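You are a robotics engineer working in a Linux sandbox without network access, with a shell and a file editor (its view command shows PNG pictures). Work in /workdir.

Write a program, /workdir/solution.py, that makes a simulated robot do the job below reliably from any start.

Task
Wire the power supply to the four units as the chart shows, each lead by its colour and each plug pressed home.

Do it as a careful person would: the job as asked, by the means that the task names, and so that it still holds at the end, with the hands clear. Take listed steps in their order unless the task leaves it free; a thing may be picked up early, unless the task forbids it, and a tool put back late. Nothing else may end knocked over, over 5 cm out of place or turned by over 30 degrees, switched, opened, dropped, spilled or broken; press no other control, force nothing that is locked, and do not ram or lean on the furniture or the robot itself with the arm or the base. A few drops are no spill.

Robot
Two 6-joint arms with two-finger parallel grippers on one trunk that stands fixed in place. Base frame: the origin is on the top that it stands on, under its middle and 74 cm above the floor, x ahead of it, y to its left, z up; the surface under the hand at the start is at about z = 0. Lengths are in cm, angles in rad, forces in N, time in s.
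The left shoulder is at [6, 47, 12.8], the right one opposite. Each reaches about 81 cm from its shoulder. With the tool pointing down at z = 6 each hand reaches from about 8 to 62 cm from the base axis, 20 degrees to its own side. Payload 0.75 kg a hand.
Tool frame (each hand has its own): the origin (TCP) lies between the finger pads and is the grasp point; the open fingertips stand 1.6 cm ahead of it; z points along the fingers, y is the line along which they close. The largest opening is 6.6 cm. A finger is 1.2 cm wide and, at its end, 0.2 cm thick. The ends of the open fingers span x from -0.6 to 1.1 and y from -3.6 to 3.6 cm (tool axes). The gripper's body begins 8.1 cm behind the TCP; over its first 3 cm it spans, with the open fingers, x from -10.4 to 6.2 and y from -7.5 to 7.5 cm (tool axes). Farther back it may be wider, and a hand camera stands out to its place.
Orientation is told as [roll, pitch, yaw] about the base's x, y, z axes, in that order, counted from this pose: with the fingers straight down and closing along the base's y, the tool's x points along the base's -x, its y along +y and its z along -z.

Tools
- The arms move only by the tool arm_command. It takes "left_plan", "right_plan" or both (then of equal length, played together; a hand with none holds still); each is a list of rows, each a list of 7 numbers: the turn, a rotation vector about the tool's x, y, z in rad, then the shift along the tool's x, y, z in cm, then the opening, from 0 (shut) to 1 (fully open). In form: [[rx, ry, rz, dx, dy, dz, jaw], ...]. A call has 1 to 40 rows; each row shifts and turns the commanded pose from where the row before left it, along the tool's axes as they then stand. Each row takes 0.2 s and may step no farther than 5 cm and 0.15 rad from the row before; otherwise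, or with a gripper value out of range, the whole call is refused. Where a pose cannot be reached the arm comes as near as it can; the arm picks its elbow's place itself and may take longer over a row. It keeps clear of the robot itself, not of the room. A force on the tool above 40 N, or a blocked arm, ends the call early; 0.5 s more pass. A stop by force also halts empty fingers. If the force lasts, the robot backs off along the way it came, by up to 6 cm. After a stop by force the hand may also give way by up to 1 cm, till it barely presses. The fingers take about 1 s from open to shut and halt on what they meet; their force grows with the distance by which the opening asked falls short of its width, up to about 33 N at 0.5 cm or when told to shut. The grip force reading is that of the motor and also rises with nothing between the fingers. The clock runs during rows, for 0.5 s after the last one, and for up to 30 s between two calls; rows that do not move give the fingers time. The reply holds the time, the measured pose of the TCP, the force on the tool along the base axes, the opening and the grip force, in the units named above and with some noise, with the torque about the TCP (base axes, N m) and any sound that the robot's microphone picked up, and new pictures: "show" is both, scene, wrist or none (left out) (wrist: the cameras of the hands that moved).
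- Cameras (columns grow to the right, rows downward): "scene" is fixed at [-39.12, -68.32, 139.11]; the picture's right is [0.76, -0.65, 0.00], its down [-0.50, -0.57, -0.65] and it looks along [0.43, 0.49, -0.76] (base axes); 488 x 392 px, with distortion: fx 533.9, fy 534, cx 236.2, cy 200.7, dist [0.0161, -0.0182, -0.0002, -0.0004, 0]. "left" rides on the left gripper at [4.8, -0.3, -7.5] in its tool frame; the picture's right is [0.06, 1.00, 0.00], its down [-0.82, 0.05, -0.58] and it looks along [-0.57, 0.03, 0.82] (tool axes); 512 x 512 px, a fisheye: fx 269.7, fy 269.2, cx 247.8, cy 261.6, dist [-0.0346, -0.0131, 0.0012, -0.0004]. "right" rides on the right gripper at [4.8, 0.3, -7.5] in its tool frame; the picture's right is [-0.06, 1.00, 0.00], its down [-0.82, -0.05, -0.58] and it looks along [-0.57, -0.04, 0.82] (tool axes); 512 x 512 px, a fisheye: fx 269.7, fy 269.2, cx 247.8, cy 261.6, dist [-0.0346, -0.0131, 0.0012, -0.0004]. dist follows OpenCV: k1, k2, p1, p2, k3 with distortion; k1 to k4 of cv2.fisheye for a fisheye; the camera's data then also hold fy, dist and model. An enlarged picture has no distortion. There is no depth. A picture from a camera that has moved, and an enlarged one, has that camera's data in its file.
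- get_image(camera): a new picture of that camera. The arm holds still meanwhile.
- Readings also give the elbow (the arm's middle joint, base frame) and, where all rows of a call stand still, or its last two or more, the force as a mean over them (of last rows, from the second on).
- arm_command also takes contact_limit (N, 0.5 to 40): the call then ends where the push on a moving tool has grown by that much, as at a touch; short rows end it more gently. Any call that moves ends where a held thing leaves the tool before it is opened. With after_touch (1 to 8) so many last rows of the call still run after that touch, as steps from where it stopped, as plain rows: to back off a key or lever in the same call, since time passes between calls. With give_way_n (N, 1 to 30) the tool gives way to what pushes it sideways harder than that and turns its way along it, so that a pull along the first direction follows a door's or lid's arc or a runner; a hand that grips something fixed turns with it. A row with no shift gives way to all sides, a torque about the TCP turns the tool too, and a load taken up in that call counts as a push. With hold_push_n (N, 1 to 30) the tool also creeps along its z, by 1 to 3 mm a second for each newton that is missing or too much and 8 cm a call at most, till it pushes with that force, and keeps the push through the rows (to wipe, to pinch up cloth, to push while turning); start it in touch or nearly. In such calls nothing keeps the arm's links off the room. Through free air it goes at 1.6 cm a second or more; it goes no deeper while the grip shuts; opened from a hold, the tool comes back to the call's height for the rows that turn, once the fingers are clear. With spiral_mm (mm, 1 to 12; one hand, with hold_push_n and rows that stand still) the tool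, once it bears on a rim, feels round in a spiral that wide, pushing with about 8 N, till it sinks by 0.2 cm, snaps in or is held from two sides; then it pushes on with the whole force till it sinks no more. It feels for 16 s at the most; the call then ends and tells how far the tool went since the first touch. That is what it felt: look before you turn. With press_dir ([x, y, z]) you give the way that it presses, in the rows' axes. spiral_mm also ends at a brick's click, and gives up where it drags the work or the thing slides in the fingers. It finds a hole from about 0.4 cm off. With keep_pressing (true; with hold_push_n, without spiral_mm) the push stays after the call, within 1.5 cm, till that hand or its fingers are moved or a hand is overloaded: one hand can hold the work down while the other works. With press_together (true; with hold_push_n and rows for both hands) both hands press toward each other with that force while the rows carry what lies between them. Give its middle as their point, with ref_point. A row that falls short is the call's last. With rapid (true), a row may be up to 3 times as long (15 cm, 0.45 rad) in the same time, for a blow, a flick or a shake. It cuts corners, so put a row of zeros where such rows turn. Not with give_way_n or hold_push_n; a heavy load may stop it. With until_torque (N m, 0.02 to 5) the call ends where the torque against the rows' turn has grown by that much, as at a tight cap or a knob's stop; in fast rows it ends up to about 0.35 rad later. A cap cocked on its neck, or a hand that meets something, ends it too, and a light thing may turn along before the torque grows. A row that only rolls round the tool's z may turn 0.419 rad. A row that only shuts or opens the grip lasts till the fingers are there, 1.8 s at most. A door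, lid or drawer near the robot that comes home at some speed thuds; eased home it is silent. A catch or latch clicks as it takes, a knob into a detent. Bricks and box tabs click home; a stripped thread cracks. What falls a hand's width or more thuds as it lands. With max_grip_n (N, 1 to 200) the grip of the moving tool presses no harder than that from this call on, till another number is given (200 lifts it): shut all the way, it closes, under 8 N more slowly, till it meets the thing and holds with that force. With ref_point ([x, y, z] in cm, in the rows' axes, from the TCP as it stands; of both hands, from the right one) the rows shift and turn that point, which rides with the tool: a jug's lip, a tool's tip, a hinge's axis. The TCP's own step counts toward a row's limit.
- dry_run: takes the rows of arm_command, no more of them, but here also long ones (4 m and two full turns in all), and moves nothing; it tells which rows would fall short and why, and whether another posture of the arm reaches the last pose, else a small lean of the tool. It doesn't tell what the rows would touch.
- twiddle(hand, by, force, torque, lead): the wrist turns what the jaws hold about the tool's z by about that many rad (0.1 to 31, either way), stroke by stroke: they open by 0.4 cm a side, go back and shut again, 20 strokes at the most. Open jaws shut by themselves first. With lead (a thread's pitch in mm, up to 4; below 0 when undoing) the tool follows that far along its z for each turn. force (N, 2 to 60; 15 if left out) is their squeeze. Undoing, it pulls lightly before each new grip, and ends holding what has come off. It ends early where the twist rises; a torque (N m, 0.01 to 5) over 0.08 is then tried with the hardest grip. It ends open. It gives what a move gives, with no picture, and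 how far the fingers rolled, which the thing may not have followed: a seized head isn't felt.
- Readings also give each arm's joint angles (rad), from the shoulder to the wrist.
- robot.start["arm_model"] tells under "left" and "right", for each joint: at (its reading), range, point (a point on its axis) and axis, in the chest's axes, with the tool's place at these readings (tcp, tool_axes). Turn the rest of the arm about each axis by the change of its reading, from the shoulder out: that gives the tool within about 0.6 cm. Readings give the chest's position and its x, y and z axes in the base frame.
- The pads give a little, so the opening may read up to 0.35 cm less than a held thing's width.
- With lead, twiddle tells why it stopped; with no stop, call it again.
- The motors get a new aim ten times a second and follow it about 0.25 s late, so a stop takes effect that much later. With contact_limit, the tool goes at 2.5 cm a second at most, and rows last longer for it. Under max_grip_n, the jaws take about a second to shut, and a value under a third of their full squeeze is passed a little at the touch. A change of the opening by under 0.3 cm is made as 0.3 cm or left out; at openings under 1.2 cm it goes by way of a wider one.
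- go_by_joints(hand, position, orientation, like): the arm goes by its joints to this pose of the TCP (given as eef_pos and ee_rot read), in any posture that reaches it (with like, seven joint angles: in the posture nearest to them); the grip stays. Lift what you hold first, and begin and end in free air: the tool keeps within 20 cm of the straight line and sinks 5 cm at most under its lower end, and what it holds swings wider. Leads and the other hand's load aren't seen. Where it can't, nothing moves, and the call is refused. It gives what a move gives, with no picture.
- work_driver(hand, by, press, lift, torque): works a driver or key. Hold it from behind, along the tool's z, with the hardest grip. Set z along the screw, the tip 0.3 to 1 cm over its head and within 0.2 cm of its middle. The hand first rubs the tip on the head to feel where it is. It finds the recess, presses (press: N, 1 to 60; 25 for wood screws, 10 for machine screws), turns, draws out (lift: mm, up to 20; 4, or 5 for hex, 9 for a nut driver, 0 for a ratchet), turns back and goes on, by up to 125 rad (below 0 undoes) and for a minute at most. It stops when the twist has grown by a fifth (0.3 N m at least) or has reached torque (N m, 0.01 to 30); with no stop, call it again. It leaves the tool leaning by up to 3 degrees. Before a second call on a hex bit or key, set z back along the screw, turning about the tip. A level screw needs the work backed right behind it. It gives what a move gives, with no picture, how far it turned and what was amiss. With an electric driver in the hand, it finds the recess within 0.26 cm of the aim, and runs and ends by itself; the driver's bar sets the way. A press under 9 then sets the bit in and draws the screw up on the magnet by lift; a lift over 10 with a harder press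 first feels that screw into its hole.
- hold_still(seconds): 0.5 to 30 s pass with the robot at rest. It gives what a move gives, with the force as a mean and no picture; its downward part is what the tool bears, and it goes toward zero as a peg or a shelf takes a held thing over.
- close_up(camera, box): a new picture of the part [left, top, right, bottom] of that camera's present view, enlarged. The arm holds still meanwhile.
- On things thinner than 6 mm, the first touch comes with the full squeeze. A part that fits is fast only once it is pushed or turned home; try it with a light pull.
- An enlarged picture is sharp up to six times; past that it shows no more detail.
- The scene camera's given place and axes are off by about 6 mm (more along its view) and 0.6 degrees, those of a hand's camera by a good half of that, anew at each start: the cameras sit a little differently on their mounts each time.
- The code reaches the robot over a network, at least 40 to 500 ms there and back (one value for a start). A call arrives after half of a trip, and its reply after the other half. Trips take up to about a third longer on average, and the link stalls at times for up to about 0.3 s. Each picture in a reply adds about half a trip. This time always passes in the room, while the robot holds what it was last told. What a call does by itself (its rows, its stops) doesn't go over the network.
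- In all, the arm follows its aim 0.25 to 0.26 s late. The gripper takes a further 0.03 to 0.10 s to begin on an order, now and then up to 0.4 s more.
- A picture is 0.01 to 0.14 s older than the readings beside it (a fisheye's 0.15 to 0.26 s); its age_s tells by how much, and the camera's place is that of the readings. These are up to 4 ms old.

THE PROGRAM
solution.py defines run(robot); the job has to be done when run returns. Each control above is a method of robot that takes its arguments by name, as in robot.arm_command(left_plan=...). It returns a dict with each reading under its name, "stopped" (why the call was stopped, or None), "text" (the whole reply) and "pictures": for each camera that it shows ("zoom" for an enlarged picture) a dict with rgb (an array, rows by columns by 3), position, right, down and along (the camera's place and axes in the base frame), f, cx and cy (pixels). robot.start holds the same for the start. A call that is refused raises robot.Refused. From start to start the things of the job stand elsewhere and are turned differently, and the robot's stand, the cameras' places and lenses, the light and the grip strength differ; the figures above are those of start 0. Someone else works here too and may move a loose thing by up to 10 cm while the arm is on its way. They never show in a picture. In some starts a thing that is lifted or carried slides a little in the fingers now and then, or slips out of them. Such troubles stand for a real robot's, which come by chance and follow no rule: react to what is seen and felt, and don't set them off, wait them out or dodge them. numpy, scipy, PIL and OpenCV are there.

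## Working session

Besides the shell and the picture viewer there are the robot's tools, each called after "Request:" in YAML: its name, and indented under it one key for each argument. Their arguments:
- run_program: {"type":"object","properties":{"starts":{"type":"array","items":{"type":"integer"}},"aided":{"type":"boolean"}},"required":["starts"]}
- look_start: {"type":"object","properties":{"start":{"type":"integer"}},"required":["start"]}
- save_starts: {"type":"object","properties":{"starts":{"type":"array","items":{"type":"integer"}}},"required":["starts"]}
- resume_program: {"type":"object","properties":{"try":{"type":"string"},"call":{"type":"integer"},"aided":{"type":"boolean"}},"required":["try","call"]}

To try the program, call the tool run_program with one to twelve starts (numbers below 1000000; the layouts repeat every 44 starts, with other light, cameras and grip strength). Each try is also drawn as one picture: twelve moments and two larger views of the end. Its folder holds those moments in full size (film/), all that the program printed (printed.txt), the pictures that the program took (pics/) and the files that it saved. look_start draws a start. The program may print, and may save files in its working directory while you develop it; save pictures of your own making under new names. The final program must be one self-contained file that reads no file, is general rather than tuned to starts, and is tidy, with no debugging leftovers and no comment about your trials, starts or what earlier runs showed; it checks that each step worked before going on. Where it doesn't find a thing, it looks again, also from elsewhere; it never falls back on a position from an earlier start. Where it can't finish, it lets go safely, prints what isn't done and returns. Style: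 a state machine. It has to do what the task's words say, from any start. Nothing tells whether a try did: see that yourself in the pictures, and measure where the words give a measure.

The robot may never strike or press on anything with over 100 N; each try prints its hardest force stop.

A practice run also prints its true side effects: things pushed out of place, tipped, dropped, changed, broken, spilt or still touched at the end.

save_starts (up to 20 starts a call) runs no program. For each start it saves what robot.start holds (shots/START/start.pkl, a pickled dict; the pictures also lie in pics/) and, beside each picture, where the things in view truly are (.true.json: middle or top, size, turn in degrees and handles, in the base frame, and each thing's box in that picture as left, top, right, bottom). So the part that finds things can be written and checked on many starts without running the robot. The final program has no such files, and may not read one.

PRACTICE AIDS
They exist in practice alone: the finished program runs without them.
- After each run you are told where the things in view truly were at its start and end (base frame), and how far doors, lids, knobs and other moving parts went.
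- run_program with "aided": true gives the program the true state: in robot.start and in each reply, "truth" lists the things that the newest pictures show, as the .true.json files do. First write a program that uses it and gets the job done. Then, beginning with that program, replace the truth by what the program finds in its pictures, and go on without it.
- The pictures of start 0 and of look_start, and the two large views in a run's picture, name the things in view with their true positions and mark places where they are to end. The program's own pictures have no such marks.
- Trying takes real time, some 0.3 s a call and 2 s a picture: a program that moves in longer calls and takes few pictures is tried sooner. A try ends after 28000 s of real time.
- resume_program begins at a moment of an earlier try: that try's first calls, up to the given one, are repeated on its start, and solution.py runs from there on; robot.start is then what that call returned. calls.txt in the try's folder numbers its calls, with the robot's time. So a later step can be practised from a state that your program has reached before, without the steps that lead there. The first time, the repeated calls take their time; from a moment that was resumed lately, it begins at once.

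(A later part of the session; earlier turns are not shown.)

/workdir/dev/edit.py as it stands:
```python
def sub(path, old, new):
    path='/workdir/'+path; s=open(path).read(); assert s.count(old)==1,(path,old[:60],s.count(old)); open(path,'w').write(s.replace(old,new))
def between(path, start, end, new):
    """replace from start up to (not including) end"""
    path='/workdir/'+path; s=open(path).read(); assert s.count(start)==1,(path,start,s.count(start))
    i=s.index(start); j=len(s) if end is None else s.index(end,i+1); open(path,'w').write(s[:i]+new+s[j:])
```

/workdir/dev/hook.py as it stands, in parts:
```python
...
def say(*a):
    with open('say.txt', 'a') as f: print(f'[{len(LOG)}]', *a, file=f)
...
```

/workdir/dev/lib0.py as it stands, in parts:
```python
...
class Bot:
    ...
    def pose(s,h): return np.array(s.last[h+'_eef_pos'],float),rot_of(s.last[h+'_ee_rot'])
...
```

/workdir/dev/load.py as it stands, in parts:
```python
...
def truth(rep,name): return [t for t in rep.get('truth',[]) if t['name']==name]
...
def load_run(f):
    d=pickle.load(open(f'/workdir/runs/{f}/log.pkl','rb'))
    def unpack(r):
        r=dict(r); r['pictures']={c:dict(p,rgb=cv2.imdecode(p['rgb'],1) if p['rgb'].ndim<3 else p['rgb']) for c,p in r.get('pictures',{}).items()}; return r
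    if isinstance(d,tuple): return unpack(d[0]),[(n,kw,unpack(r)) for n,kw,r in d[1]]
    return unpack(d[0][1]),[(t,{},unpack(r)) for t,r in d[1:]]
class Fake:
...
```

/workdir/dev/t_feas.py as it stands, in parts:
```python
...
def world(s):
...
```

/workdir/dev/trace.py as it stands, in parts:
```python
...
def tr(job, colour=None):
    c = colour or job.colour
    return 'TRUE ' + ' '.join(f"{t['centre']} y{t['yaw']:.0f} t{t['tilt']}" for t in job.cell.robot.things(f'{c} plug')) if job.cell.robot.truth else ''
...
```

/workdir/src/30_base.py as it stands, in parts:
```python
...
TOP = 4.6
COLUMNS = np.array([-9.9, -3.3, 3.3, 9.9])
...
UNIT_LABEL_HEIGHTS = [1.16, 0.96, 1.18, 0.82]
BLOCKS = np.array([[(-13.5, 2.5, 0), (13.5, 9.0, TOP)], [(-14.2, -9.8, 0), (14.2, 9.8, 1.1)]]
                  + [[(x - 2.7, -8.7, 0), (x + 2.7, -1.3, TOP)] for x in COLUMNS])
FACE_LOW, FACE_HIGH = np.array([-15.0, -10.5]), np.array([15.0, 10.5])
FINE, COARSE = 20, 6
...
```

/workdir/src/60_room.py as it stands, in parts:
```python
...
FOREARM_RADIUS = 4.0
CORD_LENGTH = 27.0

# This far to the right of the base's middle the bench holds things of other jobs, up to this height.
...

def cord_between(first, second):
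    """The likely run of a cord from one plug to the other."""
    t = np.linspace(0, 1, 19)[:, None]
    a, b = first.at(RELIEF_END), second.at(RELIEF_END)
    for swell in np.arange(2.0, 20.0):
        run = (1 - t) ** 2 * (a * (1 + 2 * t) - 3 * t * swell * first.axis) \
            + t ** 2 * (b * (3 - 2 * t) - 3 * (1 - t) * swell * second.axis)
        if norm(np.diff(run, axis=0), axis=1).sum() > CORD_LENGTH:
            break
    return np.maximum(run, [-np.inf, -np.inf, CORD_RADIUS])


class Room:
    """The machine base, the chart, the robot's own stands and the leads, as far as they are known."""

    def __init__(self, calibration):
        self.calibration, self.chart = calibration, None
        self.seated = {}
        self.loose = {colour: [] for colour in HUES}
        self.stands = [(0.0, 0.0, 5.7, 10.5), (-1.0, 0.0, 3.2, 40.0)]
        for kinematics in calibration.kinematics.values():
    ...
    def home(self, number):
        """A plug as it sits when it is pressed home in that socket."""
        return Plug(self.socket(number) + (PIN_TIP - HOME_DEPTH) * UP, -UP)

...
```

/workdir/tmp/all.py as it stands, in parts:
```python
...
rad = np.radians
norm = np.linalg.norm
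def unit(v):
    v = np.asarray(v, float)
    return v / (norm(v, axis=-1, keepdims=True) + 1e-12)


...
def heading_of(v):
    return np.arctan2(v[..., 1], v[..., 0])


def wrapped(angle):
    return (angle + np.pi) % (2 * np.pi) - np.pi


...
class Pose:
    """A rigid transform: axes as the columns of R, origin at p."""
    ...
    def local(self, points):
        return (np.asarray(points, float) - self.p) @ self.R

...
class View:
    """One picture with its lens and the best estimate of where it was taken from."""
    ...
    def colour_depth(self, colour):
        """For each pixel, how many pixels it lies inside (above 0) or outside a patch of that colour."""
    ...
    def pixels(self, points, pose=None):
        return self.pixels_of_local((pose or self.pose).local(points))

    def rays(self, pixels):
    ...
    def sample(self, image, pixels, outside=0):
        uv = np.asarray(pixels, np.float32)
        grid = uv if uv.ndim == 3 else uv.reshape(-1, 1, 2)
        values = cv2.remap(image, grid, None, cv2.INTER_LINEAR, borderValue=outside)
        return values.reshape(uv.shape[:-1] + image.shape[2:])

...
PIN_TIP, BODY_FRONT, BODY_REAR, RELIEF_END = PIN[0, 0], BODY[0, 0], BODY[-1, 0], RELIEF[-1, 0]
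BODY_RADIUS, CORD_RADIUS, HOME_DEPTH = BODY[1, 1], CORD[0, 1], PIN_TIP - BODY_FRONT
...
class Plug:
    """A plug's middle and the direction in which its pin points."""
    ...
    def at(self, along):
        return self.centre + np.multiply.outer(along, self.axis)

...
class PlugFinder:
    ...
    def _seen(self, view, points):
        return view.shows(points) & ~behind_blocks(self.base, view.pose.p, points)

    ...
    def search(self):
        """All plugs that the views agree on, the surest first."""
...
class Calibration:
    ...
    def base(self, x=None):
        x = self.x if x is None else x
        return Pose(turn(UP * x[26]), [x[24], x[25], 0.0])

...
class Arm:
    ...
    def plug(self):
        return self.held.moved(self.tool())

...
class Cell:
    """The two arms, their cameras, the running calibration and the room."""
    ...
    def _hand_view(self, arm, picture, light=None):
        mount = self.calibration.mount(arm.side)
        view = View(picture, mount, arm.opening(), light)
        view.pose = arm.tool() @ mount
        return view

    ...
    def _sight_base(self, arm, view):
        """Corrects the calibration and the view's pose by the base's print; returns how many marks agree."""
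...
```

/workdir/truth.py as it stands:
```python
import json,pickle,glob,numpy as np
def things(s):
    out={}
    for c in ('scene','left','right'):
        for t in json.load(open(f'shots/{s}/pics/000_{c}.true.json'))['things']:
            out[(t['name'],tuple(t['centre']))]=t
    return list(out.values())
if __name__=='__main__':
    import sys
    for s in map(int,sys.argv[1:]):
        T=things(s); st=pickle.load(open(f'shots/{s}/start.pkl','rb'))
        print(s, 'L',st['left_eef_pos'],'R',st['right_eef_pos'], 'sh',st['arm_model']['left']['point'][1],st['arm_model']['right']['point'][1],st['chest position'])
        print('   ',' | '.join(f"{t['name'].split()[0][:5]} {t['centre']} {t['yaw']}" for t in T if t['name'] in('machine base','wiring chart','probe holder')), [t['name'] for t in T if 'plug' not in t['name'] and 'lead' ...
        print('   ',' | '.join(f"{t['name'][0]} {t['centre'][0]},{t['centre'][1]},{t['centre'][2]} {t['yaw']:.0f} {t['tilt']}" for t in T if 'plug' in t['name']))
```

```bash
cd /workdir && cat > tmp/a.py <<'E'
exec(open('/workdir/dev/t_feas.py').read().split("if __name__")[0])
first,log=load_run('020_start2')
rows=[]
for i,eye,corner,cpx,edges in ((19,[-5.64,-26.81],[-14.2,-9.8],(408,305),[(328,272)]),(23,[2.82,-25.92],[14.2,-9.8],(90,312),[(176,290),(285,288)])):
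    v=View(log[i-1][2]['pictures']['zoom']); k=v.size[0]/512
    h0=heading_of(v.rays(np.array(cpx)*k)); hc=heading_of(np.array(corner)-eye)
    for e in edges:
        h=hc+wrapped(heading_of(v.rays(np.array(e)*k))-h0); n=np.array([-np.sin(h),np.cos(h)])
        print(i,[round(float(n@(np.sign(corner)*(np.array([14.2,9.8])-d)-eye)),2) for d in (1.6,1.8,2.0,2.2)])
# loop vs foot
from scipy.spatial import ConvexHull
for s in range(20):
    cell=world(s); B=cell.calibration.base()
    for t in things(s):
        if t['name'].endswith('lead'):
            c=B.local(np.array(t['corners']))[:,:2].astype(np.float32)
            for f in itertools.product((-12.2,12.2),(-7.8,7.8)):
                d=cv2.pointPolygonTest(c.reshape(-1,1,2),f,True)
                if d>-2.2: print(s,t['name'],f,round(d,1),t['top_z'])
E
python tmp/a.py; python - <<'E'
import cv2,numpy as np
ims=[]
for s,c in ((13,'right'),(8,'left'),(7,'left'),(3,'left'),(16,'right'),(6,'left')):
    im=cv2.imread(f'/workdir/shots/{s}/pics/000_{c}.png'); im=np.clip(im*(220/np.percentile(im,95)),0,255).astype(np.uint8); cv2.putText(im,f'{s} {c}',(4,370),0,.6,(255,255,255),2); ims.append(im[:380])
cv2.imwrite('/workdir/tmp/m.png',np.vstack([np.hstack(ims[:3]),np.hstack(ims[3:])]))
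E
```

```text
19 [-0.78, -1.04, -1.31, -1.57]
23 [0.85, 1.13, 1.4, 1.68]
23 [-0.95, -0.69, -0.42, -0.15]
0 yellow lead (-12.2, -7.8) 0.1 0.7
2 red lead (12.2, -7.8) 1.7 0.7
5 red lead (12.2, -7.8) 0.3 0.7
7 yellow lead (-12.2, -7.8) -1.7 0.7
8 yellow lead (-12.2, -7.8) 1.4 0.7
10 red lead (12.2, -7.8) -2.1 0.7
13 red lead (12.2, 7.8) 1.0 0.7
17 red lead (12.2, -7.8) -0.9 0.7
17 yellow lead (-12.2, -7.8) -2.0 0.7
18 green lead (12.2, -7.8) -1.9 0.7
19 red lead (12.2, -7.8) 1.5 0.7
```

View /workdir/tmp/m.png

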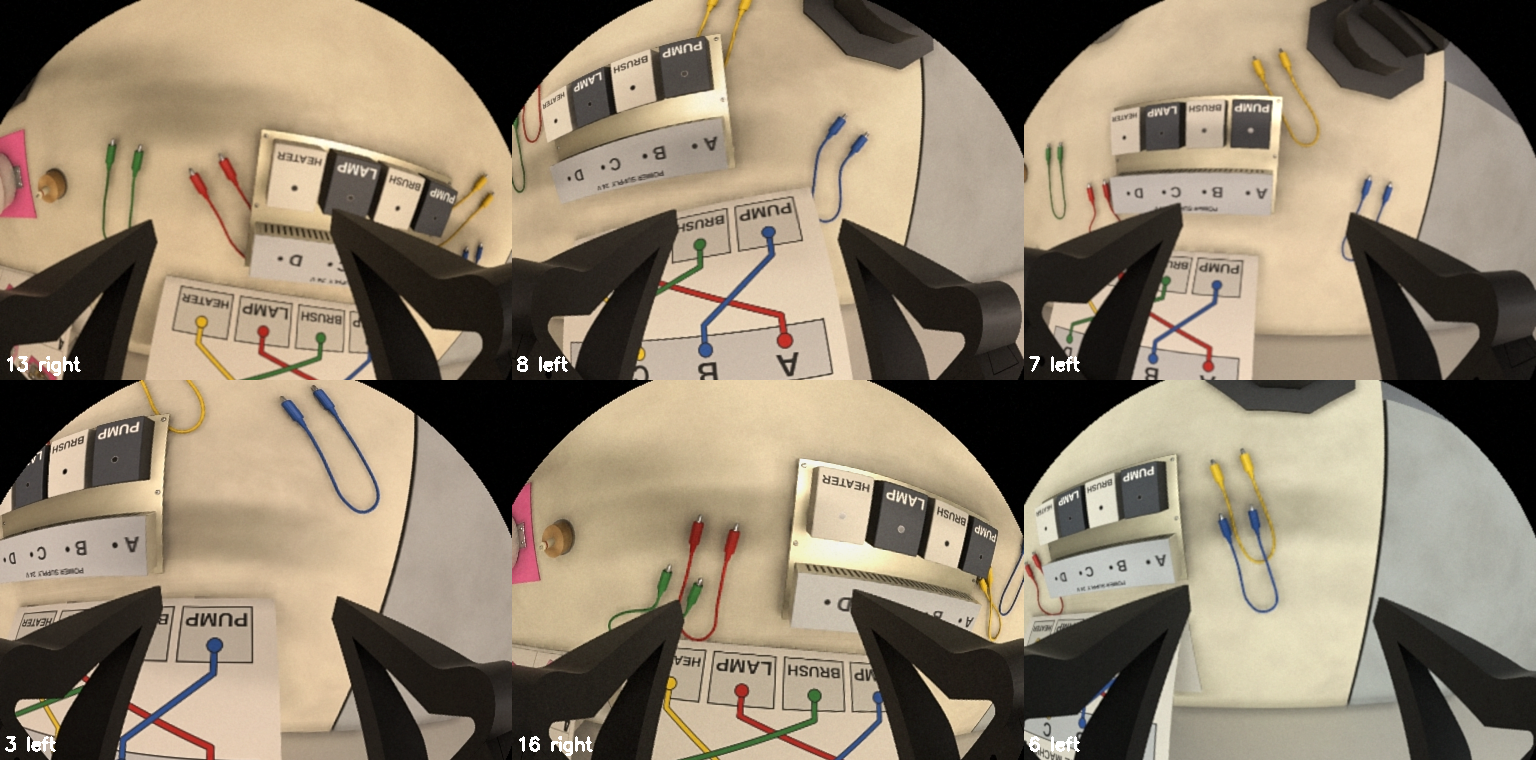

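```bash
cd /workdir && python - <<'E'
exec(open('dev/edit.py').read())
sub('src/30_base.py','''[(-14.2, -9.8, 0), (14.2, 9.8, 1.1)]]
                  + [[(x - 2.7, -8.7, 0), (x + 2.7, -1.3, TOP)] for x in COLUMNS])
''','''[(-14.2, -9.8, 0.7), (14.2, 9.8, 1.1)]]
                  + [[(x - 2.7, -8.7, 0.7), (x + 2.7, -1.3, TOP)] for x in COLUMNS])
FEET, FOOT_RADIUS = np.array([(x, y, 0.0) for x in (-12.5, 12.5) for y in (-8.1, 8.1)]), 0.9
''')
sub('src/30_base.py','[[(-13.5, 2.5, 0), (13.5','[[(-13.5, 2.5, 0.7), (13.5')
sub('src/60_room.py','CORD_LENGTH = 27.0\n','')
E
cat > src/45_cord.py <<'E'


# ---------------------------------------------------------------- cords

CORD_LENGTH = 27
BENDS = np.array([(0.0, 0.0)] + [(rad(bend), (k + ring / 2) * np.pi / 4)
                                 for ring, bend in enumerate((10, 22, 40)) for k in range(8)])


def cord_between(first, second):
    """The likely run of a cord from one plug to the other."""
    t = np.linspace(0, 1, 19)[:, None]
    a, b = first.at(RELIEF_END), second.at(RELIEF_END)
    for swell in np.arange(2.0, 20.0):
        run = (1 - t) ** 2 * (a * (1 + 2 * t) - 3 * t * swell * first.axis) \
            + t ** 2 * (b * (3 - 2 * t) - 3 * (1 - t) * swell * second.axis)
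        if norm(np.diff(run, axis=0), axis=1).sum() > CORD_LENGTH:
            break
    return np.maximum(run, [-np.inf, -np.inf, CORD_RADIUS])


class CordTracer(PlugFinder):
    """Follows a cord through the views, a centimetre at a time, keeping the likeliest runs."""

    def _misfits(self, points):
        """For each view, how badly the points fit its patches; a hidden point counts as half a miss."""
        misfits = []
        for view in self.views:
            depth = view.sample(view.colour_depth(self.colour), view.pixels(points), -9)
            miss = np.clip(0.1 - depth * norm(points - view.pose.p, axis=1) / view.focal[0], 0, None) ** 2
            misfits.append(np.where(self._seen(view, points), miss / (miss + 0.2), 0.35))
        return np.array(misfits)

    def _impossible(self, points):
        local = self.base.local(points)[:, None]
        in_block = np.all((local > BLOCKS[:, 0]) & (local < BLOCKS[:, 1]), axis=2).any(axis=1)
        in_foot = (norm((local - FEET)[..., :2], axis=2).min(axis=1) < FOOT_RADIUS) & (points[:, 2] < 1)
        return in_block | in_foot

    def trace(self, plug, twin=None):
        """The cord's run from the plug (to its twin, if that is known), and how many views show each point of it."""
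        runs, ways, costs = plug.at(RELIEF_END)[None, None], -plug.axis[None], np.zeros(1)
        bends, rounds = BENDS.T[..., None]
        for left in range(CORD_LENGTH - 1, -1, -1):
            u = unit(np.cross(ways, [0.02, 0.01, 1.0]))[:, None]
            v = np.cross(ways[:, None], u)
            ways = np.cos(bends) * ways[:, None] + np.sin(bends) * (np.cos(rounds) * u + np.sin(rounds) * v)
            points, ways = (runs[:, -1:] + ways).reshape(-1, 3), ways.reshape(-1, 3)
            costs = (costs[:, None] + 2 * BENDS[:, 0] ** 2).ravel() + self._misfits(points).sum(axis=0) \
                + 2 * self._impossible(points) + 4 * np.clip(CORD_RADIUS - points[:, 2], 0, None) ** 2
            outlook = costs
            if twin is not None:
                near = min(left, 2)
                lacking = norm(points - twin.at(RELIEF_END - near), axis=1) - (left - near)
                outlook = costs + 0.7 * np.clip(lacking, 0, None) ** 2
            order = np.argsort(outlook)[:4000]
            cells = np.round(np.c_[points / 0.4, ways / 0.5][order]) @ 997.0 ** np.arange(6) % 1e15
            kept = order[np.sort(np.unique(cells, return_index=True)[1])[:500]]
            runs = np.concatenate([runs[kept // len(BENDS)], points[kept, None]], axis=1)
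            ways, costs = ways[kept], costs[kept]
        return runs[0], np.sum(self._misfits(runs[0]) < 0.3, axis=0)
E
python - <<'E'
exec(open('/workdir/dev/edit.py').read())
between('src/60_room.py','def cord_between','class Room','')
sub('src/45_cord.py',"cells = np.round(np.c_[points / 0.4, ways / 0.5][order]) @ 997.0 ** np.arange(6) % 1e15","cells = np.round(np.c_[points / 0.4, ways / 0.5][order]).astype(np.int64) @ 997 ** np.arange(6)")
E
cat >> dev/load.py <<'E'
_RUNS={}
def at_calls(run,idx):
    """cell as calibrated before these calls, and their views"""
    if run not in _RUNS: _RUNS[run]=(pickle.load(open(f'/workdir/runs/{run}/log.pkl','rb')),pickle.load(open(f'/workdir/runs/{run}/snaps.pkl','rb')))
    (first,log),snaps=_RUNS[run]
    un=lambda r:dict(r,pictures={c:dict(p,rgb=cv2.imdecode(p['rgb'],1)) for c,p in r['pictures'].items()})
    cell=Cell(Fake(un(first))); s=([s for s in snaps if s['calls']<=idx[0]] or snaps[:1])[-1]
    cell.calibration.x,cell.calibration.cov=s['x'].copy(),s['cov'].copy(); cell.room.chart=Pose(*s['chart']); cell.room.seated.update(s['seated'])
    for c,v in s['loose'].items(): cell.room.loose[c]=[Plug(*p) for p in v]
    views=[]
    for i in idx:
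        r=un(log[i-1][2]); cell.reply=next(x[2] for x in log[i-1::-1] if 'left_eef_pos' in x[2])
        (c,p),=r['pictures'].items(); a=cell.arms[c]; v=cell._hand_view(a,p); v.marks=cell._sight_base(a,v); views.append(v)
    return cell,views,r.get('truth',[])
def finds(run):
    """(colour, [look call indices]) of each look_round in find_plugs"""
    import re; out=[]; state=None; cur=[]
    for l in open(f'/workdir/runs/{run}/say.txt'):
        m=re.match(r'\[(\d+)\] (.*)',l)
        if not m: continue
        if m[2].startswith('== '): state=m[2].split()[1:3]; cur=[]
        elif m[2].startswith('look') and state[0]=='find_plugs': cur.append(int(m[1]))
        elif m[2].startswith('  note') and cur: out.append((state[1],cur)); cur=[]
    return out
E
cat > dev/t_cord.py <<'E'
exec(open('/workdir/dev/load.py').read())
ims=[]
for spec in sys.argv[1:]:
    run,k=spec.split(':'); colour,idx=finds(run)[int(k)]
    cell,views,T=at_calls(run,idx); tr=CordTracer(views,colour,cell.calibration.base())
    seated=[cell.room.home(n) for n,c in cell.room.seated.items() if c==colour]
    plugs=seated+[p for p in tr.search() if all(norm(p.centre-s.centre)>3 for s in seated)]
    t0=time.time(); run_,sup=tr.trace(plugs[0],plugs[1] if len(plugs)>1 else None); dt=time.time()-t0
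    cs=np.array(truth({'truth':T},colour+' lead')[0]['corners'])
    print(spec,colour,idx,f'{dt:.1f}s',''.join(map(str,sup)),'err',cdist(cs,run_).min(axis=1),'top',run_[:,2].max().round(1),truth({'truth':T},colour+' lead')[0]['top_z'])
    for v in views:
        im=v.rgb[...,::-1].copy()
        for p in v.pixels(run_): cv2.circle(im,tuple(int(x) for x in p),2,(255,0,255),-1)
        ims.append(cv2.resize(im,(400,400),interpolation=cv2.INTER_AREA))
while len(ims)%4: ims.append(0*ims[0])
cv2.imwrite('/workdir/tmp/m.png',np.vstack([np.hstack(ims[i:i+4]) for i in range(0,len(ims),4)]))
E
python dev/t_cord.py 019_start2:1 019_start2:6 019_start0:0 019_start1:1 019_start15:3 019_start15:5
```

```text
019_start2:1 yellow [72, 74] 1.1s 0000011111111111111111111222 err [0.94 8.32 9.48 0.2 ] top 12.7 10.3
019_start2:6 blue [98, 100] 1.1s 1222211111111111111111111211 err [ 0.42  0.44  9.21 10.15] top 10.2 0.7
019_start0:0 yellow [34, 36] 1.0s 2222221222211110000000012222 err [0.41 0.31 0.42 0.85] top 1.2 0.7
019_start1:1 yellow [72, 74] 1.1s 0000111111111111112222222222 err [1.14 9.11 9.47 0.57] top 12.9 10.3
019_start15:3 blue [120, 122] 1.1s 2222222222222222222222222222 err [0.64 1.25 0.74 0.23] top 0.7 0.7
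019_start15:5 blue [171, 173] 1.1s 2222211111111111111111222222 err [0.54 0.46 0.58 0.63] top 11.1 10.6
```

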